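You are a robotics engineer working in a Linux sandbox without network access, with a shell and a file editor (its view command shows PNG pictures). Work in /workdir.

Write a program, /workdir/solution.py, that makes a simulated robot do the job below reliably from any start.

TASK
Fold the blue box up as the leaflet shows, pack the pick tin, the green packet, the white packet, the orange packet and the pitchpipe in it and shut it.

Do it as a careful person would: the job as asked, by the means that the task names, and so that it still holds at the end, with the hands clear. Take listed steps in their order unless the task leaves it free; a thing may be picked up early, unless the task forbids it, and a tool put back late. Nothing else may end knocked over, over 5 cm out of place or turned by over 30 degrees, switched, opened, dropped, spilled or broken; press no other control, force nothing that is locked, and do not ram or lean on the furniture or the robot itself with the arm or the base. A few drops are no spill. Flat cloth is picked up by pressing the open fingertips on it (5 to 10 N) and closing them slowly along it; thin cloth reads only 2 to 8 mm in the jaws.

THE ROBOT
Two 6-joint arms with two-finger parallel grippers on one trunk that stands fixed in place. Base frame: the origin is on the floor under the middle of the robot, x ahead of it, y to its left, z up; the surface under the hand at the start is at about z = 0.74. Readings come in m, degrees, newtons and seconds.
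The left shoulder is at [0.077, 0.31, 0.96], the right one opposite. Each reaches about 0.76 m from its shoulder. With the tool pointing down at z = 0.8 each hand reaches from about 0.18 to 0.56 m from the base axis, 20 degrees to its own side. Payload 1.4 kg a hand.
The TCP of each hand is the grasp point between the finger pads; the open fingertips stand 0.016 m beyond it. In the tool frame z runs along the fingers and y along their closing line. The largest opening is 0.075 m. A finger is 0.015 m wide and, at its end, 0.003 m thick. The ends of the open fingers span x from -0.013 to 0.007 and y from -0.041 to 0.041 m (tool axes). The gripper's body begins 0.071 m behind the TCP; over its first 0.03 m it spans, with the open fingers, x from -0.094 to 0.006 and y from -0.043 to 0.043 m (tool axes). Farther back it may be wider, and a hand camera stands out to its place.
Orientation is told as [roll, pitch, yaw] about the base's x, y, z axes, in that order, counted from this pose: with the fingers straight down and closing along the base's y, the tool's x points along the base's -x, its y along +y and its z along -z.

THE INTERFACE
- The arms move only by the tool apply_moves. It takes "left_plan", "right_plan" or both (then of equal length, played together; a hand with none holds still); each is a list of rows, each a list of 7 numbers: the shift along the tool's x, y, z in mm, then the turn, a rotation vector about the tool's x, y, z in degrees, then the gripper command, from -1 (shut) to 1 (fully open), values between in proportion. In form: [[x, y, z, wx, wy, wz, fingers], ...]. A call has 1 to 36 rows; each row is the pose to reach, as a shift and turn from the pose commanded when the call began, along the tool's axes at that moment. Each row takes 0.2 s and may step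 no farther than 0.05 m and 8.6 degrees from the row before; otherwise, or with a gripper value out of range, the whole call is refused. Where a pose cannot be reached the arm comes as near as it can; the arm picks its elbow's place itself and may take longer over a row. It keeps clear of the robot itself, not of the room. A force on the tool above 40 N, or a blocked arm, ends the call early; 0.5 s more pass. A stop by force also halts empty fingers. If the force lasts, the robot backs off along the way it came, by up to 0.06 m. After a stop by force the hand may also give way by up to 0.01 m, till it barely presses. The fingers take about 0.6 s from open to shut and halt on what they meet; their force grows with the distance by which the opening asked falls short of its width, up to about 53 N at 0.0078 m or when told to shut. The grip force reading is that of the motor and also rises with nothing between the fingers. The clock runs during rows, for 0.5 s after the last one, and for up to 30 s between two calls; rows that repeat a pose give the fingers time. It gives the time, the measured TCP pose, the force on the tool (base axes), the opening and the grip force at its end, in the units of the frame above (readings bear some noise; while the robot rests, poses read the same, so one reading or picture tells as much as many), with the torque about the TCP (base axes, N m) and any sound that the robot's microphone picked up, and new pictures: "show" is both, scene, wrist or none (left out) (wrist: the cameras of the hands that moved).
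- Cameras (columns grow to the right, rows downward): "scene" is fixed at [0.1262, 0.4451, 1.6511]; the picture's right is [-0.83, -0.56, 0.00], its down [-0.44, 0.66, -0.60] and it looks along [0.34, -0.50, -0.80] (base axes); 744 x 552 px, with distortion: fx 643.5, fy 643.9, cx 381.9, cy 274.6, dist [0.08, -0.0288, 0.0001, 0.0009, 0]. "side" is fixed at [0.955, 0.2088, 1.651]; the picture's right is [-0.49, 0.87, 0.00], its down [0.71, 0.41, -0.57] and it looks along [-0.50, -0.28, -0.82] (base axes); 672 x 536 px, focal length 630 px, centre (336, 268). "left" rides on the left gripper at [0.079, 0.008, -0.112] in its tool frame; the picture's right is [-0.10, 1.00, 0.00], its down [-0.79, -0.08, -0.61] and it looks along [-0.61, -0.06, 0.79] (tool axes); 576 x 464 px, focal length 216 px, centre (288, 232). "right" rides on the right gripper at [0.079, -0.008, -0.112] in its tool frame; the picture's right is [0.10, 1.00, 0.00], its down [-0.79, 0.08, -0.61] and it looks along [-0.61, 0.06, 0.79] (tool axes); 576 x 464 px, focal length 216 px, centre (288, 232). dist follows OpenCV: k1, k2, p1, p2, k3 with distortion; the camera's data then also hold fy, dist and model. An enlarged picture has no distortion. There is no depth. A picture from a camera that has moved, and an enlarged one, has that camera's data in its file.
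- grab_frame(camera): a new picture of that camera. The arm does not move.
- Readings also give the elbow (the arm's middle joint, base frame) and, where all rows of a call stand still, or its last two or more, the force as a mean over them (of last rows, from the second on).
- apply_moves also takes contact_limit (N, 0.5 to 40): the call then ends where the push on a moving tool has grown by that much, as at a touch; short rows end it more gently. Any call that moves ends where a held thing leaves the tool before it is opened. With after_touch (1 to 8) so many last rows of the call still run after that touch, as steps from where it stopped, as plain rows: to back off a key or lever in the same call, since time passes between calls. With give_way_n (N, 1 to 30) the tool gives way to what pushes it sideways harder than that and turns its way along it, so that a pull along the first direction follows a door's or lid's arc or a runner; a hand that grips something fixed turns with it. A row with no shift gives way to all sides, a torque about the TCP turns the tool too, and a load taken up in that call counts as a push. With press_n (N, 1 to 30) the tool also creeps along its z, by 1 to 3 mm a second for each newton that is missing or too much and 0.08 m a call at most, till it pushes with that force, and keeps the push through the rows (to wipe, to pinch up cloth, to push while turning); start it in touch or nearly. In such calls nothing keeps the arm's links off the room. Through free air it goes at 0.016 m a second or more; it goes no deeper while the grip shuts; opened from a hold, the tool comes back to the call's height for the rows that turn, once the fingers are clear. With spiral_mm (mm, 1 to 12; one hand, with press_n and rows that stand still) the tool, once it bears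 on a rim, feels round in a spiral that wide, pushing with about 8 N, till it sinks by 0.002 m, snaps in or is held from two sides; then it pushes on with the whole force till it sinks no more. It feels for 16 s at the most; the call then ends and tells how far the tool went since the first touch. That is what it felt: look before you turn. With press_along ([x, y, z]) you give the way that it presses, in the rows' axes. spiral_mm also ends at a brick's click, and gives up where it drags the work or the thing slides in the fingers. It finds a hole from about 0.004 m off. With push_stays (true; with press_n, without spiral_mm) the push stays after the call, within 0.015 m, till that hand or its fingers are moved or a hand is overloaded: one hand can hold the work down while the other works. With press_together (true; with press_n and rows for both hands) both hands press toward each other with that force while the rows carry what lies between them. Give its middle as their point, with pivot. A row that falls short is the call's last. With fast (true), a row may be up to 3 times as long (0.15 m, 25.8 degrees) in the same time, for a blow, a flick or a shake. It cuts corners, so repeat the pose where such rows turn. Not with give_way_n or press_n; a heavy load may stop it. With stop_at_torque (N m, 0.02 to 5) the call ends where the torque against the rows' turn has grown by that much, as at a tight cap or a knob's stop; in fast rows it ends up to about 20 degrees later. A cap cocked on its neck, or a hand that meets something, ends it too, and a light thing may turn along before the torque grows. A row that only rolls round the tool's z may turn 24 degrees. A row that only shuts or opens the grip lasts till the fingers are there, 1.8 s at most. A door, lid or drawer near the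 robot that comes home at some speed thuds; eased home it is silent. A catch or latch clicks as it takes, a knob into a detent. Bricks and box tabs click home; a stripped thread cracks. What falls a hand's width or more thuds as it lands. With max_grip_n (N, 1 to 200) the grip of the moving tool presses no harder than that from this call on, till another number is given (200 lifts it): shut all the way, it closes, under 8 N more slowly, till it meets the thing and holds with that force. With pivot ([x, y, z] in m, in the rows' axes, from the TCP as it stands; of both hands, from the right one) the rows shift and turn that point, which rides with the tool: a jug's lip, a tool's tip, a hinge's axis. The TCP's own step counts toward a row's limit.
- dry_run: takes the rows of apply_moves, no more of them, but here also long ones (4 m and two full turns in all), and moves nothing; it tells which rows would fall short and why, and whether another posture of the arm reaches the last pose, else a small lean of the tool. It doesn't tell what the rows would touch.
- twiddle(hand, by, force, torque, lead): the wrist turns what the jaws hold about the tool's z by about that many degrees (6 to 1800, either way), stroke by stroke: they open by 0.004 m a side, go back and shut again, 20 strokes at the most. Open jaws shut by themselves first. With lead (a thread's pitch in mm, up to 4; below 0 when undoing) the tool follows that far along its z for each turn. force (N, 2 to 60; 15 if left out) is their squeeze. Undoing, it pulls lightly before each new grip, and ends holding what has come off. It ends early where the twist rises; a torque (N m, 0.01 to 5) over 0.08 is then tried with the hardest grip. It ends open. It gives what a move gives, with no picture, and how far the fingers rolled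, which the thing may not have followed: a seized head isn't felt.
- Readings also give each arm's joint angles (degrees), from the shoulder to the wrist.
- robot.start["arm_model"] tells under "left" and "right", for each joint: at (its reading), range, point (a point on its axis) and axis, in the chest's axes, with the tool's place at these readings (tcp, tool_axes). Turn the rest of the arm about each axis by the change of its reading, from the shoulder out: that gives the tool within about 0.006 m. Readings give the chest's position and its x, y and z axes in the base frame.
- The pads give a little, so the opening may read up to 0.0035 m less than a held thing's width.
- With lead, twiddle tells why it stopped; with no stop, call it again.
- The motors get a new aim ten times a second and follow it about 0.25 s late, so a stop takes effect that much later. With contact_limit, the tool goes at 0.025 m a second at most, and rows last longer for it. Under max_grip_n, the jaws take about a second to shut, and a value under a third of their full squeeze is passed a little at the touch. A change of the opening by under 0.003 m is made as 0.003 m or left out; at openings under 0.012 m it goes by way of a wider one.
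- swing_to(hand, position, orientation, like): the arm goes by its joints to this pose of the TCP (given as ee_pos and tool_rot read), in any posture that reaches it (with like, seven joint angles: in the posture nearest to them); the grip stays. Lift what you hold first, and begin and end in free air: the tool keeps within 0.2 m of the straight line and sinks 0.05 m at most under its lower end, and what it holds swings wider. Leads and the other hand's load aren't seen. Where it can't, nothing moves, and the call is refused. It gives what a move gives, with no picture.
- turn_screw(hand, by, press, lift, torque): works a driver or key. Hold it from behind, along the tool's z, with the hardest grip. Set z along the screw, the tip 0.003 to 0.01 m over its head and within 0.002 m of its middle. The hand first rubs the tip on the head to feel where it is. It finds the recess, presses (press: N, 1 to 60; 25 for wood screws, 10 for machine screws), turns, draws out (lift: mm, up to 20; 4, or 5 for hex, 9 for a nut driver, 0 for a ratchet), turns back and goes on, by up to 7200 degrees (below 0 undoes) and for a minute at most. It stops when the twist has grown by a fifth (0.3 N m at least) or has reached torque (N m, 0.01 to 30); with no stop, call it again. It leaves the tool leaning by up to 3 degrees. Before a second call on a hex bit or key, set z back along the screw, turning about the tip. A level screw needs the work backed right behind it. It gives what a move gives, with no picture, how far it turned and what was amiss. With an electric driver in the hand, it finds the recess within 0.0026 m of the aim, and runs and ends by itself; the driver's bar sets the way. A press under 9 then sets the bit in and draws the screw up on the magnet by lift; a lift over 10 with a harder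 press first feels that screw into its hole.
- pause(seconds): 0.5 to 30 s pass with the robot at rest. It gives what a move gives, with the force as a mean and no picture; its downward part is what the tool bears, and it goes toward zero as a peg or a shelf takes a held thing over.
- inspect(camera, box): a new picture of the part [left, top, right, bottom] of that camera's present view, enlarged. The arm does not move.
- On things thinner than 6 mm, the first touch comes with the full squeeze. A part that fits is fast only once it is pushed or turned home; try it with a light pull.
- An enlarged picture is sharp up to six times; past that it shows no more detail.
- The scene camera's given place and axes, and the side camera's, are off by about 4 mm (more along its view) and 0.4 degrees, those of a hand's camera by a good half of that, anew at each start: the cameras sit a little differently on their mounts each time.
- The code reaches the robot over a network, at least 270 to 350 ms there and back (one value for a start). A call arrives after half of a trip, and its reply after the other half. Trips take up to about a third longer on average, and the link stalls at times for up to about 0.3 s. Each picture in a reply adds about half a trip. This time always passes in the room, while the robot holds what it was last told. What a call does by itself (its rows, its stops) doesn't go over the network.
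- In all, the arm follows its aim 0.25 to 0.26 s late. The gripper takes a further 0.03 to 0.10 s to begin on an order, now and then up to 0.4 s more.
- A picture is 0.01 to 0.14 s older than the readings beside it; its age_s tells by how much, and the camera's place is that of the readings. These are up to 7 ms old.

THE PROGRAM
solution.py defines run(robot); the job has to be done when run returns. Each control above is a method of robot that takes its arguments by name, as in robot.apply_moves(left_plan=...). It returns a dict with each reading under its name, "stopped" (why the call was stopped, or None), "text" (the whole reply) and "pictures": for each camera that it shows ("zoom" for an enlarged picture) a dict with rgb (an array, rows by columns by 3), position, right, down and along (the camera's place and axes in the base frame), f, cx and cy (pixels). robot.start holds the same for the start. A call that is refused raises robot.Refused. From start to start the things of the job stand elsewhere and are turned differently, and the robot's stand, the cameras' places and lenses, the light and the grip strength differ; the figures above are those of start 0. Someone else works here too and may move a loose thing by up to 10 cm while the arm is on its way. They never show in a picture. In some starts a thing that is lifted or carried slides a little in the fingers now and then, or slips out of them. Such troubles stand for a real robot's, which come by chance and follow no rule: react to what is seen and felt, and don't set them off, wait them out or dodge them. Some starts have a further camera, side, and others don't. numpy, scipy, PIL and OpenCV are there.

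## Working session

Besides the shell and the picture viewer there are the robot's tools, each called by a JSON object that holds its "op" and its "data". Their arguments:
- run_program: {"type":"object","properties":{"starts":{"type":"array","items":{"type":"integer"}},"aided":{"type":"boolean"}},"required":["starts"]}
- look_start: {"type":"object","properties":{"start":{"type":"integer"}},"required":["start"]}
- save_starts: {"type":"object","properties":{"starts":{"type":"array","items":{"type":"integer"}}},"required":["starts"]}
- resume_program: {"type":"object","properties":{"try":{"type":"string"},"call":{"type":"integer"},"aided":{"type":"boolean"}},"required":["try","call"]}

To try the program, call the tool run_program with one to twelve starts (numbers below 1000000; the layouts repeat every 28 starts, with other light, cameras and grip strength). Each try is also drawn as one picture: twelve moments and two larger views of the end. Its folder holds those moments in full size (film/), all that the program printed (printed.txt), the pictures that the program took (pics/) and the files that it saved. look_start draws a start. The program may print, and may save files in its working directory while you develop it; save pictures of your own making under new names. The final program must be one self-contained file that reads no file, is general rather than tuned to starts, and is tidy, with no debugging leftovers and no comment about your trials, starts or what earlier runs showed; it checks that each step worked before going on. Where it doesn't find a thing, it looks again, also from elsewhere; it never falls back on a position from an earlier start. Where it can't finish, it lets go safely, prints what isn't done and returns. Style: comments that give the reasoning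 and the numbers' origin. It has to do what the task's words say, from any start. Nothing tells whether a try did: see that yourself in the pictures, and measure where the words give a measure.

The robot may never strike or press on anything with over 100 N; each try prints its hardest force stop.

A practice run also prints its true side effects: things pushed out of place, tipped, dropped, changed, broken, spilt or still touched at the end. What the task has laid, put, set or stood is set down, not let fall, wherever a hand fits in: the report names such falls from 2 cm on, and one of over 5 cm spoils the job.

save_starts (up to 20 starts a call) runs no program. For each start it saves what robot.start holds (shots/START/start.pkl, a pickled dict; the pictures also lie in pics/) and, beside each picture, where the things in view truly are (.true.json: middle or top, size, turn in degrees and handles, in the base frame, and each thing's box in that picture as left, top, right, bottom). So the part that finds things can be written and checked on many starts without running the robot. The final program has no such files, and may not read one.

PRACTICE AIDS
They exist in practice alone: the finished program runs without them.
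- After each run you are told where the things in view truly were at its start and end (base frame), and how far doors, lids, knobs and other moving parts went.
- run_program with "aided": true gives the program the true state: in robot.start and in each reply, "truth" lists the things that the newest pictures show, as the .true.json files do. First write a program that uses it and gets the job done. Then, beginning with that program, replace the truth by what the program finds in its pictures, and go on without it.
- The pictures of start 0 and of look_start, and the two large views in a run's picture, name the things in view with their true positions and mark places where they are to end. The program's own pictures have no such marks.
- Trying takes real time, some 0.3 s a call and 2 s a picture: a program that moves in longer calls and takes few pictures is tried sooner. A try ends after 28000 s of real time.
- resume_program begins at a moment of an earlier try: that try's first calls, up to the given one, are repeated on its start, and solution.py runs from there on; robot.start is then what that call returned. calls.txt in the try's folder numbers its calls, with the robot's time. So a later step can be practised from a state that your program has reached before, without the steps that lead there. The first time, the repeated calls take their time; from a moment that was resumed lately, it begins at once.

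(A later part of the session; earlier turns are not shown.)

```bash
cd /workdir; cat src/60_job.py
```

```text
# --------------------------------------------------------------------------- the job

# Card springs back: a crease that is held for 3 s comes to rest at about 0.58 of the angle at
# which it was held. So each one is folded well beyond where it is to stay.
DWELL = 3.0


def behind(panel, angles, x, y, lean, force=0.0, yaw=0.0):
    """Shut fingers that just touch a panel's outer face, with their ends over its point (x, y)."""
    t = panel_poses(angles)[panel]
    tip = Tip(on_panel(panel, angles, x, y, 0), lean, yaw)
    face = apply(inverse(t) @ tip.pose(np.eye(4)), np.vstack([FINE_FACE, FINE_FACE * [1, -1, 1]]) * MM)
    depth = face[inside(PANELS[panel].outline, face[:, :2]), 2].max() / MM
    return tip.but(place=tip.place - t[:3, 2] * depth, push=force * t[:3, 2])


class Job(Workplace):
    """The leaflet's steps. Places are in mm in the box's frame; the right hand does most work."""

    def lay_out(self):
        """Put the blank where both hands reach all of it, with its lid away from the robot."""
        self.station = on_table(0.435, self.lane())
        self.until('lay the blank out', lambda: not self.misplaced(), self.settle)

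    def lane(self):
        """The y at which the box is worked: between the table's middle, where there is most room,
        and 0.08 m to the right, where both hands reach best."""
        return (apply(self.table, [0.19, 0.355, 0])[1] - 0.08) / 2

    def prise(self, panel, edge, out, yaw=0, nod=0):
        """Raise a flat panel by some 13 degrees, enough for a finger to get under it.

        One fingertip stands on the table beyond the free edge, and the other on the card within
        the crease. They squeeze about as hard as the inner one's friction bears, and the edge
        clings to the outer one as the hand rocks inward."""
        out = np.array(out)
        outer = int(np.sign(rot_z(yaw)[:2, 1] @ out))

        def tip(finger, rock, z, width=74):  # the jaws' middle stays 38 mm within the edge
            place = edge + out * (finger * width / 2 - 38)
            return Tip((*place, z), (nod, 0) - rock * out, yaw, width, finger * outer)

        landing = tip(1, -7, 0).shifted(*9 * out, 0)
        self.approach(right=landing.shifted(0, 0, 65))
        self.expect({panel: (13, 0, 40)})
        self.go(right=[landing.shifted(0, 0, 14)])
        self.go(step=8, right=[landing, landing.pressing(4), tip(1, -7, 0).pressing(4, -3 * out),
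                               tip(0, -3.5, CARD / 2).pressing(15, -out)])
        self.hands.grip('right', 0, 15)
        width = self.hands.width('right')
        rock = 33 if width > 34 else 0  # else the finger has slid over the edge
        self.go(turn=4, dwell=2, right=[tip(-1, r, CARD, width).but(squeeze=True).pressing(18) for r in (0, rock)])
        self.hands.opening['right'] = self.hands.width('right')
        self.go(dwell=0.4, grip=200, right=[tip(0, rock, 36, 72)])
        self.go(right=[tip(0, rock / 2, 80, 72)])

    def hold(self, hand, tip, force):
        """Press the box down with a hand that is over the place."""
        self.go(**{hand: [tip.shifted(0, 0, 15)]})
        self.go(step=8, **{hand: [tip, tip.pressing(force)]})

    def sweep(self, panel, x, edge, nod, furthest, hardest):
        """One hand presses the card to the table, and the other takes a side or a wing over, whose
        free edge (at y = ±edge in the blank) is off the table.

        That edge clings to a finger's flank and won't slide along it, so the tip follows an arc
        that keeps the edge 10 mm up the flank. The crease's resistance grows with its angle."""
        hand = panel.split()[0]
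        s, helper = SIGN[hand], OTHER[hand]

        def tip(angle, least=0):
            lean = np.interp(angle, (25, 45, 85, 135, 160), (26 + 0.7 * rise, 26, 23, 12, 10))
            below = 10 * math.sin(math.radians(min(90, lean + angle)))
            force = np.interp(angle, (0, furthest - 15, furthest), (0, 8.5, hardest))
            touch = behind(panel, {panel: angle}, x, s * (edge - below), (nod, s * lean), force)
            push = touch.push * [1, 0, 1] - [0, s * max(least, -s * touch.push[1]), 0]
            return touch.but(place=np.maximum(touch.place, (-np.inf, -np.inf, 4)), push=push)

        # The wings are off the table while the lid is, which goes down once the finger is under one.
        # Both hands then push sideways, or the edge would slide down the flank and shove the box off.
        height = on_panel(PANELS[panel].parent, self.box.angles, x, 0, 0)[2]
        rise = min(height, 22) if height > 4 else 0
        now, least = max(self.angle(panel), rise), 3.5 * (rise > 0)
        entry, holder = tip(now).shifted(0, s * 14, 0), Tip((x, -s * 12, CARD), (nod - 4, -s * 27))
        firm = holder.pressing(22, (0, s * least))
        touch = holder.shifted(0, 0, height) if rise else firm
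        self.approach(**{hand: entry.shifted(0, s * 10, 75), helper: holder.shifted(0, 0, 80)})
        self.expect({panel: (0.58 * furthest, 0, 120)} | dict.fromkeys(carried_by(panel)[1:], (-15, -60, 10)))
        self.go(step=15, **{helper: [holder.shifted(0, 0, 40), holder.shifted(0, 0, height), touch],
                            hand: [entry.shifted(0, s * 8, 28)]})
        if rise:
            self.go(step=5, **{hand: [entry, tip(now, 1), tip(now + 5, least)], helper: [touch, touch, firm.but(push=(0, s * least, -3))]})
        angles = [*np.arange(now + 12, furthest - 20, 18), furthest - 15, furthest]
        self.go(step=8, dwell=DWELL, **{hand: [entry, tip(now)] * (not rise) + [tip(a, least) for a in angles],
                                        helper: [firm]})
        self.go(step=15, **{hand: [tip(furthest - 25).shifted(0, 0, 3), tip(furthest - 50).shifted(0, 0, 8),
                                   tip(80).shifted(0, s * 8, 20), tip(80).shifted(0, s * 20, 55)]})
        self.go(step=15, **{helper: [holder, holder.shifted(0, 0, 30), holder.shifted(0, 0, 85)]})

    # ---- 2: the sides

    def raise_sides(self):
        """The sides have to rest nearly upright: else their ears stand too high, and jam under the
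        inner wall. Beyond 135 degrees the ears meet the flat end walls and give way outward."""
        for side, s in SIGN.items():
            def attempt():
                self.until(f'prise up the {panel}', lambda: self.angle(panel) > 8,
                           lambda: self.prise(panel, (0, s * 133.2), (0, s), nod=-4))
                self.sweep(panel, 0, 133.2, 0, 149, 17)

            panel = side + ' side'
            self.until(f'fold the {panel}', lambda: self.angle(panel) > 70, attempt)

    # ---- 3: the ears

    def turn_ears(self):
        for side, (end, e) in itertools.product(HANDS, (('front', -1), ('back', 1))):
            panel = f'{side} {end} ear'
            self.until(f'fold the {panel} in', lambda: self.angle(panel) > 72,
                       lambda: self.turn_ear(panel, side, e))

    def turn_ear(self, panel, hand, e):
        """Take an ear round its crease (e: -1 in front, 1 behind) and squeeze it against its side,
        while the other hand holds the floor down. The finger starts low and leans out, so that it
        tips the ear's end up; else that end digs into the floor."""
        s, helper = SIGN[hand], OTHER[hand]

        def tip(angle, z, lean, force=0.0, radius=44 if e < 0 else 41):
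            c, n = math.cos(math.radians(angle)), math.sin(math.radians(angle))
            nod = 16 if e > 0 else np.clip(8 + angle / 3, 5, 26)
            return Tip((e * (68 + radius * c), s * (89 - radius * n), z), (-nod, s * lean),
                       push=(-e * force * n, -s * force * c, 0))

        now = min(self.angle(panel), 0)
        first, holder = tip(now - 22, 9, 30, radius=50), Tip((-35 if e < 0 else 0, -s * 28, CARD), (-5, -s * 26))
        self.approach(**{hand: first.shifted(0, s * 15, 60), helper: holder.shifted(0, 0, 70)})
        self.expect({panel: (88, -60, 120), hand + ' side': (80, 50, 95)})
        self.hold(helper, holder, 22)
        self.go(**{hand: [first]})
        self.go(step=10, dwell=DWELL, **{hand: [
            tip(now, 9, 30), tip(0, 9, 30), tip(20, 10, 30, 1.5), tip(40, 12, 30, 3), tip(60, 19, 24, 4),
            tip(80, 27, 16, 4), tip(100, 32, 8, 4), tip(118, 23, 0, 4), tip(135, 14, -2, 5, 38)]})
        self.go(step=15, **{hand: [tip(115, 12, 0), tip(90, 11, 8), tip(65, 11, 12), tip(45, 12, 15),
                                   tip(45, 75, 15)]})
        if e > 0:  # the ears have pushed the side outward a little, so it is stood up again
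            upright = behind(hand + ' side', {hand + ' side': 90}, 20, s * 124, (-12, s * 12), 3)
            self.go(step=15, dwell=1, **{hand: [upright.shifted(0, s * 25, 35), upright.shifted(0, s * 20, 0), upright]})
            self.go(step=15, **{hand: [upright.shifted(0, s * 18, 0), upright.shifted(0, s * 22, 40)]})
        self.go(**{helper: [holder.shifted(0, 0, 20), holder.shifted(0, 0, 70)]})

    # ---- 4 and 5: the front wall, and the inner wall rolled over it

    def build_front(self):
        """The front wall stays up only while the inner wall holds it, and the tabs click home."""
        self.hands.clicks = 0
        self.until('lock the front wall', lambda: self.angle('front') > 80 and self.hands.clicks > 0,
                   self.roll_front)
        self.box = self.box.folded({'top': 90, 'inner': 90})

    def roll_front(self):
        """The left hand pinches the left side upright and presses the box down, while the right one
        brings up the front wall and rolls the inner wall over the ears."""
        slope = 90 - self.angle('left side')
        slant, pinch = Tip((5, 87.5, 3), (-8, slope), 0, 34), Tip((5, 86.5, 3), (-8, 0))
        self.approach(left=slant.shifted(0, 65 * math.tan(math.radians(slope)), 65),
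                      right=Tip((-175, -45, 100), (-8, 0), 90))
        self.go(left=[slant.shifted(0, 2, 10)])
        self.go(step=8, dwell=0.4, left=[pinch.but(width=16), pinch.but(width=10).pressing(4), pinch.pressing(4)])
        front, curl = self.angle('front'), self.angle('top') + self.angle('inner')
        self.expect({h + ' side': (90, 60, 95) for h in HANDS} | {'front': (90, 0, 100), 'inner': (98, 0, 110)})
        if front + curl < 75:
            self.lift_front(pinch, front, curl)
        else:  # it has sprung back from an earlier attempt, and already leans over the ears
            start = self.outside(front, 36, -25, 66).shifted(-12, 0, 0)
            self.go(left=[pinch.pressing(14)], right=[start.shifted(-10, 0, 45), start])
            self.go(step=9, right=[self.outside(angle, 36, -25, 66) for angle in (front, (front + 90) / 2, 90)]
                    + [self.outside(90, 36, -8, 45), self.outside(90, 27, 0, 36)])
        self.lock_front(pinch)

    @staticmethod
    def outside(front, height, nod, width):
        """Open jaws with the outer pad on the front wall, its end this far up that wall."""
        overhang = (48 - height) * max(0, math.tan(math.radians(nod + 90 - front)))
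        return Tip(on_panel('front', {'front': front}, -71.5 - height, -50, 0.5 + overhang), (nod, -18), 90, width, 1)

    def lift_front(self, pinch, front, curl):
        """One finger carries the inner wall up and over, which brings the front wall after it. To let
        it under that wall's edge, the left hand first tips the box up a little."""
        def lifting(front, curl, nod, along=0.0):
            # The edge clings 10 mm up the finger's flank while the finger pushes along the card.
            # The strip's two creases give in about the ratio that the pictures show.
            edge = on_panel('inner', {'front': front, 'top': 0.3 * curl, 'inner': 0.7 * curl}, -173.7, -45, 0)
            push = rot_vec((0, front + curl, 0)) @ [along, 0, 2 * (curl > 0)]
            return Tip(edge + rot_vec((0, nod, 0)) @ [-4, 0, -10], (nod, 0), 90, push=push)

        def carried(front, curl):  # the jaws open, so that the other finger comes down outside
            a = front + curl
            nod, width, force, at = (np.interp(a, (123, 145, 163, 178, 190, 203, 221, 243), values) for values in (
                (-20, -18, -12, -8, -5, -5, -3, 0), (0, 0, 25, 52, 66, 66, 52, 30),
                (3, 4, 5, 7, 8, 8, 7, 3), (162, 160, 158, 156, 156, 156, 158, 160)))
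            top = max(curl / 3, curl - 80)
            place = on_panel('inner', {'front': front, 'top': top, 'inner': curl - top}, -at, -50, 2.5)
            push = rot_vec((0, a, 0)) @ [0, 0, force]
            return Tip(place, (nod, max(-18, 15 - a / 5)), 90, width, -1, np.minimum(push, (np.inf, np.inf, 0)))

        height = on_panel('inner', self.box.angles, -173.7, -45, 0)[2]
        tilt = math.degrees(max(0, 20 - height) / 245)  # the edge lies 245 mm from the back crease
        front = max(front, 9 - curl / 2)
        entry = lifting(front, curl, -8).shifted(-10, 0, 0)
        self.go(step=15, left=[pinch.but(carry=turn_about(PANELS['floor'].point, (0, 1, 0), tilt))], right=[entry])
        self.go(step=7, right=[lifting(front, curl, -14, 2)])
        self.go(step=4, left=[pinch, pinch.pressing(14)], right=[lifting(front, curl, -14, 4)])
        self.go(step=7, right=[lifting(f, max(c, curl), nod, along) for f, c, nod, along in
                               ((front - 3, 20, -14, 5), (15, 27, -17, 4), (28, 32, -20, 2), (42, 36, -20, 0))
                               if f > front - 4])
        self.go(step=9, right=[carried(f, max(c, curl)) for f, c in (
            (60, 40), (78, 45), (90, 55), (88, 75), (86, 92), (85, 105), (85, 118), (86, 135), (88, 155))])

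    def lock_front(self, pinch):
        """Squeezed low down by a rising finger, the tabs scrape over the floor to its slots; the hand
        leans inward, or its pads would squash the wall's top. The left hand then presses that top's
        inner edge, which takes the tabs home at 20 to 25 N if the squeeze is a light one."""
        self.go(step=6, right=[self.outside(90, 18, 0, 22), self.outside(90, 6, 4, 28)])
        self.go(step=2, right=[self.outside(90, height, 4, width) for height, width in ((6, 24), (7, 20), (9, 16))])
        astride = self.outside(90, 11, 4, 12.5).but(squeeze=True)
        for force in (12, 24):
            self.go(dwell=1.2, grip=force, right=[astride])
            if self.hands.width('right') < 10.5:  # three layers of card
                break
        free, top = pinch.but(width=30), Tip((-66, 47, 50), (6, 30))
        self.go(left=[free.shifted(0, 0, 1), free.shifted(0, 0, 65), top.shifted(20, 20, 25), top.shifted(0, 0, 9)])
        self.go(step=4, dwell=1.2, left=[top, top.pressing(25)])
        self.hands.grip('right', 20)
        astride = Tip((-68.5, -50, 10), (0, -18), 90, 40)
        self.go(dwell=1, right=[astride, astride.shifted(0, -20, 70)])
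        self.go(left=[top.shifted(0, 0, 8), top.shifted(0, 40, 45)])

    # ---- 6 and 7: the back wall, the flap and the wings

    def crease_back(self):
        self.until('crease the back wall', lambda: self.angle('back') > 28 and self.angle('floor') < 8,
                   self.roll_tray)

    def roll_tray(self):
        """The back wall lies flat between the floor and the lid, out of any finger's reach. So the
        tray is taken by its right side and stood on that wall, which makes the same fold. It is
        then put down nearer to the robot, where the hands reach the lid."""
        def about_crease(tilt, back=0.0, lift=1.0):
            return pose((-back * MM, 0, lift * MM)) @ turn_about(PANELS['floor'].point, (0, 1, 0), tilt)

        tilt = self.angle('floor') if self.angle('floor') > 8 else 0.0
        pinch = Tip((22, -86.5, 13), (-50, 0), carry=about_crease(tilt, lift=0))
        self.approach(right=pinch.but(width=30).shifted(0, 0, 70))
        self.go(right=[pinch.but(width=30).shifted(0, 0, 4)])
        self.go(step=8, dwell=0.4, right=[pinch.but(width=16), pinch.but(width=8), pinch])

        edge = apply(self.table, [0, 0.355, 0])[0]
        self.station = on_table(max(0.35, edge + 0.08), self.lane() - 0.005, -5)
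        # Upright, the hand leans 40 degrees outward and reaches only to x = 0.32, so the tray slides
        # toward the robot as it rolls; its crease stays 25 mm or more within the table's edge.
        slide = (self.station[0, 3] + 0.0715 - max(0.31, edge + 0.025)) / MM
        self.box = Box(self.station, self.box.angles)
        self.expect({'floor': (0, 0, 60), 'back': (38, 0, 60)})

        def rolled(tilt, lift=1.0):
            return pinch.but(carry=about_crease(tilt, slide * max(0, tilt - 8) / 82, lift))

        self.go(step=20, holding=True, right=[rolled(max(tilt, 8), 3)])
        self.go(step=15, turn=6, dwell=DWELL, holding=True,
                right=[rolled(t) for t in (20, 30, 45, 60, 75, 90) if t > tilt])
        self.go(step=15, turn=6, holding=True,
                right=[rolled(75), rolled(60, 2), rolled(45, 3), rolled(20, 3), rolled(0, 2), rolled(0, 0)])
        free = pinch.but(width=24, carry=pose())
        self.go(right=[free, free.but(lean=(-35, 0)).shifted(0, 0, 20),
                       free.but(lean=(-20, 0)).shifted(0, 0, 70)])

    def fold_flap(self):
        def attempt():
            self.crease_back()
            self.fork_flap()

        self.until('fold the flap', lambda: self.angle('flap') > 40 and self.angle('back') < 20, attempt)

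    def fork_flap(self):
        """The raised lid is taken between the open jaws, one finger behind the flap and one on the
        lid's face. They shut as they lay the lid back, which folds the flap and flattens the back
        wall again, so that the wings can be pressed against the table."""
        def fork(back, nod, width, inward=25, force=0, pull=0):
            a = math.radians(back)
            return Tip(on_panel('lid', {'back': back}, 251.5 - inward, -35, -CARD), (nod, -8), 90, width, 1,
                       (force * math.sin(a) - pull, 0, -force * math.cos(a)))

        def closing(back, nod, force=0):
            # The flap's end (38.4 mm from its crease) stays at the depth on the outer finger at
            # which it was caught, as it won't slide there.
            slope = math.radians(back + nod)
            share = min(1, (depth - 25 * math.sin(slope)) / 38.4)
            return fork(back, nod, max(25, 38.4 * math.sqrt(1 - share ** 2) + 25 * math.cos(slope) - 4),
                        force=force, pull=4)

        holder = Tip((-25, 20, CARD), (-14, 0), -20, 60)
        self.approach(left=holder.shifted(0, 0, 80),
                      right=fork(self.angle('back'), -17, 72, 29).shifted(-12, 0, 45))
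        self.hold('left', holder, 20)
        back = self.angle('back')
        depth = 63 * math.sin(math.radians(back - 17))
        self.expect({'back': (10, 0, 45), 'flap': (52, 0, 80)})
        self.go(right=[fork(back, -17, 72, 29)])
        self.go(step=8, right=[closing(back, -17)])
        self.go(step=8, right=[closing(0.7 * back + 3.6, -20, 1),
                               closing(0.4 * back + 7.2, -24, 2), closing(12, -31, 3)])
        self.go(step=8, dwell=DWELL, right=[fork(10, -28, 8, 8, 2)])
        self.go(step=15, right=[fork(11, -28, 50, 15), fork(22, -25, 50, 15),
                                fork(22, -25, 50, 15).shifted(-20, 0, 50)])
        self.go(left=[holder.shifted(0, 0, 20), holder.shifted(0, 0, 60), holder.shifted(0, 60, 75)])

    def fold_wings(self):
        def attempt():
            if on_panel(panel, self.box.angles, 192, SIGN[side] * 120.3, 0)[2] < 6:
                self.prise(panel, (192, SIGN[side] * 120.3), (0, SIGN[side]), nod=-24)
            else:
                self.sweep(panel, 192, 120.3, -24, 160, 10)

        for side in HANDS:
            panel = side + ' wing'
            self.until(f'fold the {panel}', lambda: self.angle(panel) > 86, attempt)

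    # ---- the things

    def pack(self):
        self.until('pack all five things', lambda: len(self.packed) == len(THINGS), self.pack_next, tries=20)

    def pack_next(self):
        """Pack the first thing that is still waiting, or lay it so that it can be."""
        for thing in (thing for thing in THINGS if thing not in self.packed):
            if thing not in self.places:
                self.locate(thing, 'right')
            try:
                if way := self.way_to_slot(thing, self.places[thing]):
                    self.carry(thing, *way)
                elif not self.in_box(thing) and not self.bring_near(thing):
                    continue
            except Slipped:
                print(f'The {thing.name} slipped.')
                self.let_go()
                self.locate(thing, 'right')
            # One that lies in the box, but not quite clear of the wings or the flap, is laid once more.
            if self.in_box(thing, 14 if thing in self.laid else 0) and gap(self.places[thing], self.slot(thing))[0] < 0.02:
                self.packed.add(thing)
            elif self.in_box(thing):
                self.laid.add(thing)
            return
        raise Trouble('no hand can get at the rest')

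    def bring_near(self, thing):
        """Lay a thing beside the box, turned for its slot; failing that, take it half the way."""
        def packable(goal):  # even if the thing ends a little off it
            return all(self.way_to_slot(thing, goal @ pose(0.01 * off, rot_z(10 * off[0])))
                       for off in np.array([(0, 0, 0), (1, 1, 0), (-1, -1, 0)]))

        here, outlines = self.places[thing], self.box.outlines()
        side = np.sign(apply(inverse(self.box.frame), here[:3, 3])[1])
        beside = apply(self.box.frame, [0.02, side * 0.18, 0])
        goals = (on_table(*spot[:2], thing.slot[2] + turn) for spot in self.free_spots(thing, outlines, beside)
                 for turn in (0, 180, 35, 215, -35, 145))
        halfway = (pose(spot, here[:3, :3]) for spot in self.free_spots(thing, outlines, (here[:3, 3] + beside) / 2))
        return self.shift_thing(thing, filter(packable, goals)) or self.shift_thing(thing, halfway)

    def slot(self, thing):
        """A thing's place on the floor, moved by up to 6 mm where a neighbour lies off its own."""
        def room(shift):
            low, high = nominal + shift - half, nominal + shift + half
            gaps = [(np.maximum(low - other[1], other[0] - high) - (0, 9)).max()  # 9 mm for a finger
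                    for other in map(self.extent, self.packed)]
            return min(6, *gaps, *(low - FREE_FLOOR[0]), *(FREE_FLOOR[1] - high)) - 0.1 * np.abs(shift).sum()

        nominal, half = np.array(thing.slot[:2]), (thing.footprint() @ rot_z(thing.slot[2])).max(0)[:2] / MM
        x, y = nominal + max(itertools.product(range(-6, 7, 2), repeat=2), key=room)
        return self.box.frame @ pose((x * MM, y * MM, CARD * MM))

    def way_to_slot(self, thing, frame):
        """How to take a thing from here to its slot, where the jaws close along y, or None."""
        turns = range(0, 360, 30) if thing.round else (thing.slot[2], thing.slot[2] + 180)
        turns, slot = [turn for turn in turns if abs(wrap(heading(frame) + turn)) < 110], self.slot(thing)
        for grip in self.grips(thing, frame, sorted(turns, key=lambda t: abs(wrap(heading(frame) + t))),
                               [(-18, 0), (-26, 0), (-9, 0)]):
            if lift := self.lift_for(thing, grip, slot):
                return grip, slot, lift
        return None

    # ---- 8: the lid

    def shut(self):
        def closure():
            return self.angle('back') + self.angle('lid')

        def attempt():
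            try:
                if closure() < 155:
                    self.swing_lid()
                else:  # it stays so low only where the flap's end is caught on or behind the front wall
                    self.approach(right=self.straddle(self.angle('lid'), 85).shifted(-8, 0, 45))
                if closure() < 170:
                    self.tuck_flap()
                self.press_lid()
            finally:
                self.expect({'back': (88, 0, 95), 'flap': (88, 30, 115), 'lid': (92, 0, 95)})

        self.until('shut the lid', lambda: closure() > 176 and self.angle('back') > 80, attempt)

    def swing_lid(self):
        """The right hand hooks a finger behind the flap and draws the lid over the box, while the left
        one holds the front wall down. The lid stays nearly in line with the back wall until that
        stands, so that the wings pass over the ears."""
        def hook(back, lid, flap, nod):
            # At first the flap's end lies on the finger's flank, and later the finger's end on the flap.
            slope = max(back + lid + flap, 90 - nod)
            end = on_panel('flap', {'back': back, 'lid': lid, 'flap': flap}, 289.9, -30, 0)
            return Tip(end + rot_vec((0, -slope, 0)) @ [-22, 0, -4], (nod, -18), 90)

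        now = [self.angle(name) for name in ('back', 'lid', 'flap')]
        way = [hook(*np.maximum(now, angles), nod) for *angles, nod in (
            (0, 0, 0, -24), (20, 4, 54, -24), (34, 9, 56, -24), (50, 18, 58, -24), (70, 25, 62, -24),
            (85, 30, 64, -26), (90, 42, 66, -30), (90, 52, 68, -32))]
        holder = Tip((-68, 55, 51), (-33, 40), -80)
        self.approach(left=holder.shifted(0, 0, 30), right=way[0].shifted(6, 0, 50))
        self.go(step=8, left=[holder, holder.pressing(10)],
                right=[way[0].shifted(6, 0, 25), way[0].shifted(10, 0, 0)])
        self.expect({'back': (90, 0, 95), 'flap': (58, 30, 80), 'lid': (55, 0, 95)})
        self.go(step=15, right=way)
        self.go(step=15, left=[holder, holder.shifted(-5, 12, 8), holder.shifted(-10, 70, 25)])
        self.go(step=8, right=[hook(90, 59, 70, -34)])
        self.look()
        if self.angle('back') < 75 or self.angle('lid') < 45:
            raise Trouble('the lid has not come along')

    @staticmethod
    def straddle(lid, flap, force=0):
        """Open jaws astride the corner of lid and flap, the front finger's end 22 mm down the flap. At a
        flap of 106 degrees the rear one just touches the lid, and keeps the push from opening it."""
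        angles = {'back': 90, 'lid': lid, 'flap': flap}
        return Tip(on_panel('flap', angles, 273.5, -15, 1), (min(32 - lid, -33), -18), 90, 29, 1,
                   force * panel_poses(angles)['flap'][:3, 2])

    @staticmethod
    def on_lid(lid, nod):
        """The rear finger's end on the lid, 22 mm from the flap."""
        return Tip(on_panel('lid', {'back': 90, 'lid': lid}, 229.5, -15, 1), (nod, -18), 90, 34, -1)

    def tuck_flap(self):
        """Bend the flap so far that its end passes behind the front wall (98 degrees is the least), and
        lower it in. That takes 10 N, so the left hand stands behind the box as a stop."""
        stop, now = Tip((86, 0, 0), (-9, 30), -4, 55, 1), max(58, self.angle('lid'))
        self.travel(left=stop.shifted(15, 30, 60))
        self.go(left=[stop.shifted(10, 0, 20)])
        self.go(step=6, left=[stop.shifted(1, 0, 8), stop, stop.pressing(15)])
        self.go(step=6, right=[self.straddle(now, 68).shifted(0, -5, 3)])
        self.go(step=6, dwell=1, right=[self.straddle(max(now, lid), flap, force) for lid, flap, force in
                                        ((61, 85, 1), (64, 98, 2), (65, 106, 3), (65, 106, 10))])
        self.expect({'flap': (100, 60, 115), 'lid': (max(now, 67), 50, 85)})
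        self.look()
        self.go(step=4, right=[self.straddle(lid, 106, 10) for lid in (70, 75, 79) if lid > min(now, 78)])
        self.go(step=4, right=[self.straddle(80, 100, 2), self.on_lid(82, -28).pressing(2)])
        self.go(step=15, left=[stop.shifted(3, 0, 5), stop.shifted(10, 10, 20),
                               stop.shifted(15, 60, 60), Tip((100, 130, 90), (-10, 20), 0, 50)])
        self.go(step=6, right=[self.on_lid(83, -8).pressing(2)])

    def press_lid(self):
        """The flap's spring against the inner wall keeps the lid where it is pressed to."""
        shut = self.on_lid(90, 0)
        self.go(step=6, dwell=DWELL, right=[self.on_lid(85, 0), shut.pressing(10)])
        self.go(step=15, right=[shut.shifted(0, 0, 10), shut.shifted(0, -30, 80), shut.shifted(-20, -40, 170)])

    def steps(self):
        return [self.survey, self.lay_out, self.raise_sides, self.turn_ears, self.build_front,
                self.crease_back, self.fold_flap, self.fold_wings, self.pack, self.shut, self.travel_alone]


def run(robot):
    job = Job(robot)
    for step in job.steps():
        try:
            step()
        except Trouble as trouble:
            print(f'Not done: {trouble}.')
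            job.let_go()
            return
    print('The box is folded, packed and shut.')
```

```bash
cd /workdir; cat src/50_place.py
```

```text
# --------------------------------------------------------------------------- the workplace

# What stands around the table, as blocks in the frame at its front right corner (m), measured in
# views from above and made 8 mm larger for the error of that frame.
ROOM = [((0, 0, -0.05), (0.8, 0.7, -0.005)),  # the table itself, which the tips may come close to
        ((-0.1, -0.2, -0.7), (1, 0, 1)),  # the wall
        ((0.03, 0.715, -0.7), (1, 1.5, 0.115)),  # the bench
        ((0.137, 0.67, 0.105), (0.193, 0.97, 0.195)),  # the brush that overhangs the bench
        ((0.53, 0.1, 0), (0.8, 0.65, 0.3))]  # the leaflet
PARKED = {'left': Tip((270, 420, 1020), yaw=-35), 'right': Tip((260, -270, 1000), yaw=25)}
# Where the fingers come down beside the flat blank, for its sides and for the lid's wings.
LANES = {'side': rectangle(-20, 45, -165, 165) * MM, 'wing': rectangle(95, 155, -165, 165) * MM}
# Where the flat blank is pressed to drag it: on its ears. A larger panel would spread the push,
# and with it the table's friction, so widely that the fingers slip when they turn the blank.
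PRESS_POINTS = np.array([(x, y, CARD + 2) for x in (-96, 93) for y in (-109, 109)])
# How a thing is taken: the tip stands in `frame`, which lies under the thing's middle, and `rim`
# holds points around the thing's underside in that frame.
Grip = collections.namedtuple('Grip', 'hand tip frame rim')


def distance_map(plan, outlines):
    """For each cell of a plan, how far it is from the nearest outline (m)."""
    return cv2.distanceTransform(np.uint8(plan.draw(outlines) < 0.3), cv2.DIST_L2, 5) * plan.cell


class Workplace:
    """What is known of the table, the box and the things, and the moves that all steps share."""

    def __init__(self, robot):
        self.hands = Hands(robot)
        self.eyes = Eyes(robot, self.hands)
        self.table = self.box = None
        self.station = None  # the frame at which the box is to lie for the present step
        self.doubts = {}  # for each crease that has been worked since the last look: its range
        self.places = {}  # the frames of the things
        self.laid, self.packed = set(), set()  # which of them have been put in the box, and are done with

    # ---- moving

    def blocks(self, without=None):
        return ([(self.table, *block) for block in ROOM] + self.box.blocks()
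                + [thing.block(frame) for thing, frame in self.places.items() if thing != without])

    def go(self, step=30, turn=8, dwell=0.0, grip=None, holding=False, frame=None, **ways):
        self.hands.go(self.box.frame if frame is None else frame, ways, step, turn, dwell, grip, holding)

    def travel(self, frame=None, **goals):
        self.hands.travel(self.box.frame if frame is None else frame, goals, self.blocks())

    def travel_alone(self, frame=None, **goals):
        """Travel, and park a hand that has no goal where it is out of the way and of the picture."""
        frame = self.box.frame if frame is None else frame
        self.travel(frame, **{h: goals.get(h) or PARKED[h].but(carry=inverse(frame)) for h in HANDS})

    def approach(self, **goals):
        """Bring the hands over their work, and see that nothing has been moved meanwhile."""
        before = self.box.frame
        self.travel_alone(**goals)
        if self.look() and self.things_on(self.work_area()) or self.misplaced(0.7):
            raise Trouble('something has been moved')
        if gap(before, self.box.frame)[0] > 0.008:
            self.travel(**goals)

    def bear(self, frame, tips, force):
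        """Press shut fingers on the flat card, and learn from it how high they truly are."""
        self.go(frame=frame, step=10, **{h: [tip.shifted(0, 0, 14), tip, tip.pressing(force)]
                                         for h, tip in tips.items()})
        for hand in tips:
            self.eyes.feel(hand, TABLE + CARD * MM)

    def let_go(self):
        """Open the jaws a little where they are, and take the hands up."""
        for hand in HANDS:
            with contextlib.suppress(Trouble):
                self.hands.grip(hand, min(OPEN, self.hands.width(hand) + 16))
        self.hands.rise(TABLE + 0.2)

    def until(self, what, done, attempt, tries=5):
        """Repeat an attempt until the pictures show that it has worked."""
        for _ in range(tries):
            if done():
                return
            try:
                self.settle()
                attempt()
            except Trouble as trouble:
                print(f'Could not {what} ({trouble}); looking again.')
                self.let_go()
            self.look(step_back=True)
        if not done():
            raise Trouble(f'could not {what}')

    # ---- looking

    def angle(self, crease):
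        return self.box.angles.get(crease, 0.0)

    def expect(self, creases):
        """Note what a move should do to some creases: (likely, least, most) for each."""
        for name, (likely, *span) in creases.items():
            self.box, self.doubts[name] = creased(self.box, name, likely), span

    def over_blank(self):
        """A frame at the flat blank's middle, or as near to it as the hands reach."""
        middle = apply(self.box.frame, [0.058, 0, 0])
        return on_table(min(middle[0], 0.5), middle[1], heading(self.table))

    def tour(self):
        """Views of the blank from postures like those of the work, spread over each joint's range."""
        views, frame = self.eyes.views(()), self.over_blank()
        for (x, y, z), (nod, tilt), yaw, aside in (((-140, 150, 170), (12, 0), -25, 0),
                                                   ((-190, 112, 75), (-3, 8), -80, 0),
                                                   ((-70, 110, 75), (-12, 25), -35, -60),
                                                   ((40, 130, 90), (-28, 15), 0, 0),
                                                   ((-110, 140, 100), (0, 10), 15, -50),
                                                   ((-50, 70, 80), (-15, 20), -10, 90)):
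            tips = {h: Tip((x, s * y + aside, z), (nod, s * tilt), s * yaw) for h, s in SIGN.items()}
            if not all(self.has_room(h, [(tip, frame)], 0.015, ease=45) for h, tip in tips.items()):
                continue
            try:
                self.travel(frame, **tips)
            except Trouble:
                continue  # the other views are enough
            views += [self.eyes.view(hand) for hand in HANDS]
        return views + self.eyes.views(())

    def survey(self):
        """Find the table, the blank and the things, and learn the errors of cameras and joints."""
        self.hands.rise(1.04)
        self.hands.travel(np.eye(4), {'left': PARKED['left']}, [])
        for _ in range(3):
            views = self.eyes.views(())
            self.table = find_table(views)
            self.box = find_box(views, Box(on_table(0.45, 0), {}), 0.35, 180)
            views = self.tour()
            self.eyes.forget()
            self.box = self.eyes.fit(views, self.box, {}, (25, 18, 12, 8, 5, 3, 2), learn=True)
            # Had the blank been moved meanwhile, the views before and after would not both agree.
            if all(met > 0.7 * n - 20 for n, met in (agreement([v], self.box) for v in views)):
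                break
        else:
            raise Trouble('could not find the flat blue box')
        self.table = find_table(views)
        for thing in THINGS:
            self.find(thing, views)
        tips = {h: Tip((-25, s * 62, CARD + 2), (-18, s * 16)) for h, s in SIGN.items()}
        frame = self.over_blank()
        if self.reach_for_box(tips, frame):
            self.bear(frame, tips, 14)
            self.bear(frame, tips, 6)
            self.go(frame=frame, **{h: [tip.shifted(0, 0, 60)] for h, tip in tips.items()})

    def look(self, step_back=False):
        """Bring the box's place and creases up to date, if need be also from other places. Tells
        whether one of the things has been moved."""
        def fits(box, share):
            in_view, met = agreement(views, box)
            return met > max(60, share * in_view)

        for x, y, z in ((0, 0, 0), (-60, 170, 170), (-110, 120, 220)):
            if z and step_back:
                self.travel(**{h: Tip((x, s * y, z), yaw=-s * 35) for h, s in SIGN.items()})
            views = self.eyes.views([h for h in HANDS if z or self.hands.tip(h)[2, 3] < 0.98])
            box = self.eyes.track(views, self.box, self.doubts)
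            if not fits(box, 0.65):
                box = self.eyes.track(views, find_box(views, self.box, 0.15, 45), self.doubts)
            if fits(box, 0.65):
                break
        else:
            raise Trouble('the box is not to be seen as it should be')
        if fits(box, 0.8):
            box = self.eyes.fit(views, box, {n: 3 for n, a in box.angles.items() if a > 3}, (4, 2), learn=True)
        self.box, self.doubts = box, {}
        return any([self.has_moved(thing, views) for thing in list(self.places) if thing not in self.packed])

    def ground(self, points):
        """The height at which something would lie at these points; nan beside the table's top."""
        height = np.where(self.on_top(points), TABLE, np.nan)
        for name, t in self.box.poses().items():
            if t[2, 2] > 0.9:
                local = apply(inverse(t), points)
                rise = (CARD * MM - local[..., 2]) / t[2, 2]
                over = inside(PANELS[name].outline, local[..., :2] + rise[..., None] * t[2, :2])
                height = np.where(over, points[..., 2] + rise, height)
        return height

    def on_top(self, points, margin=0.0):
        """Which points lie on the table, this far within its edges and short of the leaflet."""
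        x, y = np.moveaxis(apply(inverse(self.table), points)[..., :2], -1, 0)
        return (x > margin) & (x < 0.56 - margin) & (y > margin) & (y < 0.71 - margin)

    def find(self, thing, views, span=None, close=False):
        """Seek a thing within `span` of where it was, or else all over the table."""
        middle = self.places[thing][:3, 3] if span else apply(self.table, [0.26, 0.35, 0])
        frame = find_thing(views, thing, middle, span or 0.45, self.ground, close)
        if frame is None:
            return False
        # Its two ends look alike, so it is taken to have turned the shorter way.
        before = heading(self.places.get(thing, frame))
        turn = 0 if thing.round else wrap(heading(frame) - before, 180)
        self.places[thing] = pose(frame[:3, 3], rot_z(before + turn))
        return True

    def has_moved(self, thing, views):
        """Whether a thing is found elsewhere, after a picture has shown bare wood in its place. Views
        flatter than 37 degrees don't count: their errors are drawn out far along the table."""
        before = self.places[thing]
        views = [v for v in views if v.joints is None or unit(v.pose[:3, 3] - before[:3, 3])[2] > 0.6]
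        core = apply(before, thing.footprint(-8) + [0, 0, thing.size[2] * MM])[None]
        if (max(sample(view.shows('wood'), view.project(core)).mean() for view in views) < 0.5
                or fit_thing(views, thing, before[:3, 3], 0.008, [heading(before)])[1].max() > 0.6):
            return False
        return self.find(thing, views, 0.13) and gap(before, self.places[thing])[0] > 0.015

    def locate(self, thing, hand, look_in=True):
        """Look at a thing from where the hand is; if it is not there, look all over the table."""
        if thing in self.places:
            views = self.look_in(hand) if self.in_box(thing) and look_in else self.eyes.views([hand])
            if any(self.find(thing, views, span, close=True) for span in (0.01, 0.15)):
                return
        views = self.look_in(hand)
        for x, y, yaw in ((0.1, 0.16, -20), (0.08, 0.2, 15), (0.22, 0.17, 0)):
            self.travel(self.table, **{h: Tip((x / MM, (0.35 + s * y) / MM, 190), (5, 0), s * yaw)
                                       for h, s in SIGN.items()})
            views += self.eyes.views(HANDS)
            if self.find(thing, views, close=True):
                return
        raise Trouble(f'the {thing.name} is not to be seen')

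    def look_in(self, hand):
        """Views with a hand's camera right above the box's floor, where no wall hides anything."""
        self.travel_alone(**{hand: Tip((28, SIGN[hand] * 8, 88), (5, SIGN[hand] * 5), width=OPEN)})
        return self.eyes.views([hand])

    # ---- moving the things

    def has_room(self, hand, tips, margin, without=None, ease=0):
        """Whether a hand reaches all these (tip, frame), with this much room around it."""
        blocks = self.blocks(without)
        for tip, frame in tips:
            q = self.hands.posture(hand, tip, frame, ease)
            if q is None or self.hands.clearance({hand: np.r_[q, tip.width]}, blocks).min() < margin:
                return False
        return True

    def grips(self, thing, frame, turns, leans):
        """The ways to take a thing that lies at this frame, with the hand turned and leaning so."""
        hands = sorted(HANDS, key=lambda h: np.linalg.norm(self.hands.chain[h].points[0] - frame[:3, 3]))
        for turn, hand, lean in itertools.product(turns, hands, leans):
            across, start = thing.size[abs(wrap(turn, 180)) < 45], frame @ pose(axes=rot_z(turn))
            width = min(across + 18 + abs(wrap(turn, 90)), OPEN)
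            # The lowest corner of the fingers stays 4 mm off the table.
            tip = Tip((0, 0, 4 + np.abs(np.sin(np.radians(lean))) @ (6, width / 2)), lean, 0, width)
            if self.has_room(hand, [(tip, start), (tip.shifted(0, 0, 50), start)], 0.004, thing):
                yield Grip(hand, tip, start, thing.footprint() @ rot_z(turn))

    def lift_for(self, thing, grip, end):
        """How high a thing has to be lifted (mm) to take the grip's frame to `end`: a little, or
        over the box's walls. None if the hand can't do it."""
        hand, tip, start, rim = grip
        down = tip.but(width=tip.width - 10).shifted(0, 0, 2)
        if gap(start, end)[1] > 120 or not self.has_room(hand, [(down, end)], -0.001, thing):
            return None
        frames = [blend(end, start, k / 12) for k in range(13)]
        for lift in (15, 26, 57):
            underside = np.vstack([apply(frame, rim + [0, 0, (lift + 4) * MM]) for frame in frames])
            way = [(down.shifted(0, 0, max(50, lift + 15)), end)]
            way += [(down.shifted(0, 0, lift), frame) for frame in frames]
            if (distances(self.blocks(thing), np.insert(underside, 3, 0, axis=1)).min() > 0.009
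                    and self.has_room(hand, way, 0.005, thing)):
                return lift
        return None

    def carry(self, thing, grip, end, lift):
        """Take a thing and set it down with the grip's frame at `end`. Nothing is taken where a
        closer look shows it elsewhere."""
        hand, tip, start, _ = grip
        before = self.places[thing]
        self.travel_alone(start, **{hand: tip.shifted(0, 0, 50)})
        self.locate(thing, hand, look_in=False)
        shift, turn = gap(before, self.places[thing])
        if shift > 0.012 or turn > 15:
            return
        start = self.places[thing] @ inverse(before) @ start
        self.travel_alone(start, **{hand: tip.shifted(0, 0, 40)})
        self.go(frame=start, step=15, dwell=0.2, **{hand: [tip]})
        self.hands.grip(hand, 0, 25)
        across = self.hands.width(hand)
        if not 10 < across < tip.width - 5:
            raise Trouble(f'the jaws did not close on the {thing.name}')
        held = tip.but(width=across, squeeze=True)
        self.go(frame=start, step=20, holding=True, **{hand: [held.shifted(0, 0, lift)]})
        self.go(frame=end, step=25, holding=True, **{hand: [held.shifted(0, 0, lift)]})
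        self.places[thing] = end @ inverse(start) @ self.places[thing]
        self.go(frame=end, step=12, dwell=0.2, holding=True, **{hand: [held.shifted(0, 0, 8), held.pressing(2)]})
        self.hands.opening[hand] = across + 8
        free = tip.but(width=across + 8)
        self.go(frame=end, dwell=0.4, grip=200, **{hand: [free]})
        self.go(frame=end, step=15, **{hand: [free.shifted(0, 0, 20), free.shifted(0, 0, max(50, lift + 15))]})
        self.locate(thing, hand)

    def extent(self, thing):
        """The low and the high corner of a thing in the box's frame (mm)."""
        rim = apply(inverse(self.box.frame) @ self.places[thing], thing.footprint())[:, :2] / MM
        return np.array([rim.min(0), rim.max(0)])

    def in_box(self, thing, slack=14.0):
        """Whether a thing lies within the free part of the floor, or at most this far (mm) beyond it."""
        low, high = self.extent(thing) - FREE_FLOOR
        return max(*-low, high[0] - 5, high[1]) < slack  # the back ears give way by 5 mm

    def free_spots(self, thing, keep_out, near):
        """The 25 points next to `near` that leave a thing 20 mm clear of `keep_out` and the others."""
        plan = Plan(self.places[thing][:3, 3], 0.3, 0.005)
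        radius = np.linalg.norm(thing.footprint(), axis=1).max()
        others = [apply(frame, t.footprint()) for t, frame in self.places.items() if t != thing]
        good = self.on_top(plan.points, 0.065) & (distance_map(plan, others + keep_out) > radius + 0.02)
        spots = plan.points[::4, ::4][good[::4, ::4]]
        return spots[np.argsort(np.linalg.norm(spots - near, axis=1))[:25]]

    def shift_thing(self, thing, goals):
        """Move a thing to the first of these frames that a hand can take it to. The pads also hold
        it when they meet its faces 30 degrees askew, which helps in tight places."""
        here, goals = self.places[thing], list(itertools.islice(goals, 16))
        turns = [0, 180, 90, 270] + [k + skew for skew in (15, -15, 30, -30) for k in (0, 180)]
        for tilt in (0, -9, 9):
            leans = [(nod, tilt) for nod in (-18, -8, -28, -38, -48, 5, 18)]
            for grip, goal in ((grip, goal) for grip in self.grips(thing, here, turns, leans) for goal in goals):
                end = goal @ inverse(here) @ grip.frame
                if lift := self.lift_for(thing, grip, end):
                    self.carry(thing, grip, end, lift)
                    return True
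        return False

    def things_on(self, outlines):
        """The things outside the box that lie within 8 mm of these outlines."""
        def touches(thing, frame):
            plan = Plan(frame[:3, 3], 0.06, 0.002)
            return (plan.draw([apply(frame, thing.footprint(8))]) * plan.draw(outlines)).max() > 0.5

        return [t for t, frame in self.places.items() if not self.in_box(t) and touches(t, frame)]

    def make_room(self, keep_out):
        for _ in range(3):
            for thing in self.things_on(keep_out):
                here = self.places[thing]
                spots = self.free_spots(thing, keep_out, here[:3, 3])
                self.shift_thing(thing, (pose(spot, here[:3, :3]) for spot in spots))

    # ---- moving the box

    def nodded(self, hand, tip, end):
        """The tip, nodded just enough for the hand to follow the box to this frame, or None."""
        def follows(tip, frame):
            return (self.hands.posture(hand, tip, frame) is not None
                    and self.has_room(hand, [(tip.shifted(0, 0, 40), frame)], 0.005))

        for nod in (*range(-10, -52, -8), 4):
            tip = tip.but(lean=(rot_z(tip.yaw) @ [nod, 0, 0])[:2])
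            if all(follows(tip, blend(self.box.frame, end, share)) for share in (0, 1, 0.5)):
                return tip
        return None

    def reach_for_box(self, tips, frame=None):
        """Bring hands over the box. Tells whether all is still where it was."""
        before = self.box.frame
        self.travel_alone(frame, **{h: tip.shifted(0, 0, 55) for h, tip in tips.items()})
        return not self.look() and gap(before, self.box.frame)[0] < 0.012

    def drag(self, end):
        """Press on the flat blank with both hands and take it along: the fingers grip card (0.75)
        better than the table does (0.55). That friction holds the soft arms back, so each pulls by
        about as much, and aims ahead by what it still lags. Before the fingers lift, their aims
        are brought back to where they are."""
        def lag(hand):
            return (tips[hand].place - apply(inverse(end), self.hands.tip(hand)[:3, 3]) / MM)[:2]

        def at_most(vector, limit):
            return vector * limit / max(limit, np.linalg.norm(vector))

        def presser(hand, point):
            x, y, _ = point - apply(inverse(halfway), self.hands.chain[hand].points[0]) / MM
            return self.nodded(hand, Tip(point, yaw=math.degrees(math.atan2(y, x))), end)

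        def awkwardness(pair):  # the hands like to be side by side, and near to the robot
            left, right = apply(halfway, np.array(pair) * MM)
            return unit(right - left)[1] + max(left[0], right[0])

        halfway = blend(self.box.frame, end, 0.5)
        for pair in sorted(itertools.permutations(PRESS_POINTS, 2), key=awkwardness)[:5]:
            tips = {hand: presser(hand, point) for hand, point in zip(HANDS, pair)}
            if all(tips.values()):
                break
        else:
            raise Trouble('the hands do not reach the blank')
        if not self.reach_for_box(tips):
            return
        self.bear(self.box.frame, tips, 12)
        back, self.box = inverse(end) @ self.box.frame, Box(end, self.box.angles)
        pull, ahead = {h: at_most(lag(h), 5.5) for h in HANDS}, {h: np.zeros(2) for h in HANDS}
        self.go(**{h: [tip.but(carry=back).pressing(12, pull[h])] for h, tip in tips.items()})
        for _ in range(3):
            self.go(step=15, turn=5, **{h: [tip.shifted(*ahead[h], 0).pressing(12, pull[h])]
                                        for h, tip in tips.items()})
            if all(np.linalg.norm(lag(h)) < 3 for h in HANDS):
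                break
            ahead = {h: at_most(ahead[h] + lag(h), 15) for h in HANDS}
        tips = {h: tip.shifted(*-lag(h), 0) for h, tip in tips.items()}
        self.go(**{h: [tip.pressing(12), tip, tip.shifted(0, 0, 8), tip.shifted(0, 0, 70)]
                   for h, tip in tips.items()})

    def tow(self, end):
        """Pinch a standing side and lead the box over the table by it."""
        for hand in HANDS[::-1]:
            pinch = self.nodded(hand, Tip((0, SIGN[hand] * 90, 18), width=44), end)
            if pinch and self.angle(hand + ' side') > 55:
                break
        else:
            raise Trouble('no hand reaches a side of the box')
        if not self.reach_for_box({hand: pinch}):
            return
        shut = pinch.but(width=0).shifted(0, -SIGN[hand] * 3.5, 0)
        self.go(step=15, dwell=0.4, **{hand: [pinch, shut]})
        self.box = Box(end, self.box.angles)
        self.go(step=15, turn=5, dwell=0.4, holding=True, **{hand: [shut.shifted(0, 0, 1)]})
        self.go(**{hand: [pinch, pinch.shifted(0, 0, 55)]})

    def misplaced(self, strictness=1.0):
        shift, turn = gap(self.box.frame, self.station)
        closing = self.angle('lid') > 20  # then no hand can get at a side, so it is left where it is
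        return not closing and max(shift / 0.022, turn / 8) * strictness > 1

    def settle(self):
        """Bring the box to its station, and the things out of its way."""
        strictness = 1.0
        for stroke in range(9):
            if not self.misplaced(strictness):
                self.make_room(self.work_area())
                return
            strictness = 2.0 if stroke < 4 else 1.1
            # It is turned about a point near the blank's middle, where it sweeps least table.
            pivot = pose((0.05, 0, 0))
            start, goal = self.box.frame @ pivot, self.station @ pivot
            strokes = math.ceil(gap(start, goal)[1] / 50 + 0.01)
            way = [blend(start, goal, k / (10 * strokes)) @ inverse(pivot) for k in range(10 * strokes + 1)]
            self.make_room([o for frame in way for o in Box(frame, self.box.angles).outlines()]
                           + self.work_area())
            standing = max(self.angle(h + ' side') for h in HANDS) > 55
            (self.tow if standing else self.drag)(way[10])
            self.look(step_back=True)
        raise Trouble('the box does not come to its place')

    def work_area(self):
        """The part of the table that the box and the fingers need at the station."""
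        outlines = Box(self.station, self.box.angles).outlines()
        return outlines + [apply(self.station, lane) for panel, lane in LANES.items()
                           if min(self.angle(f'{h} {panel}') for h in HANDS) < 60]
```

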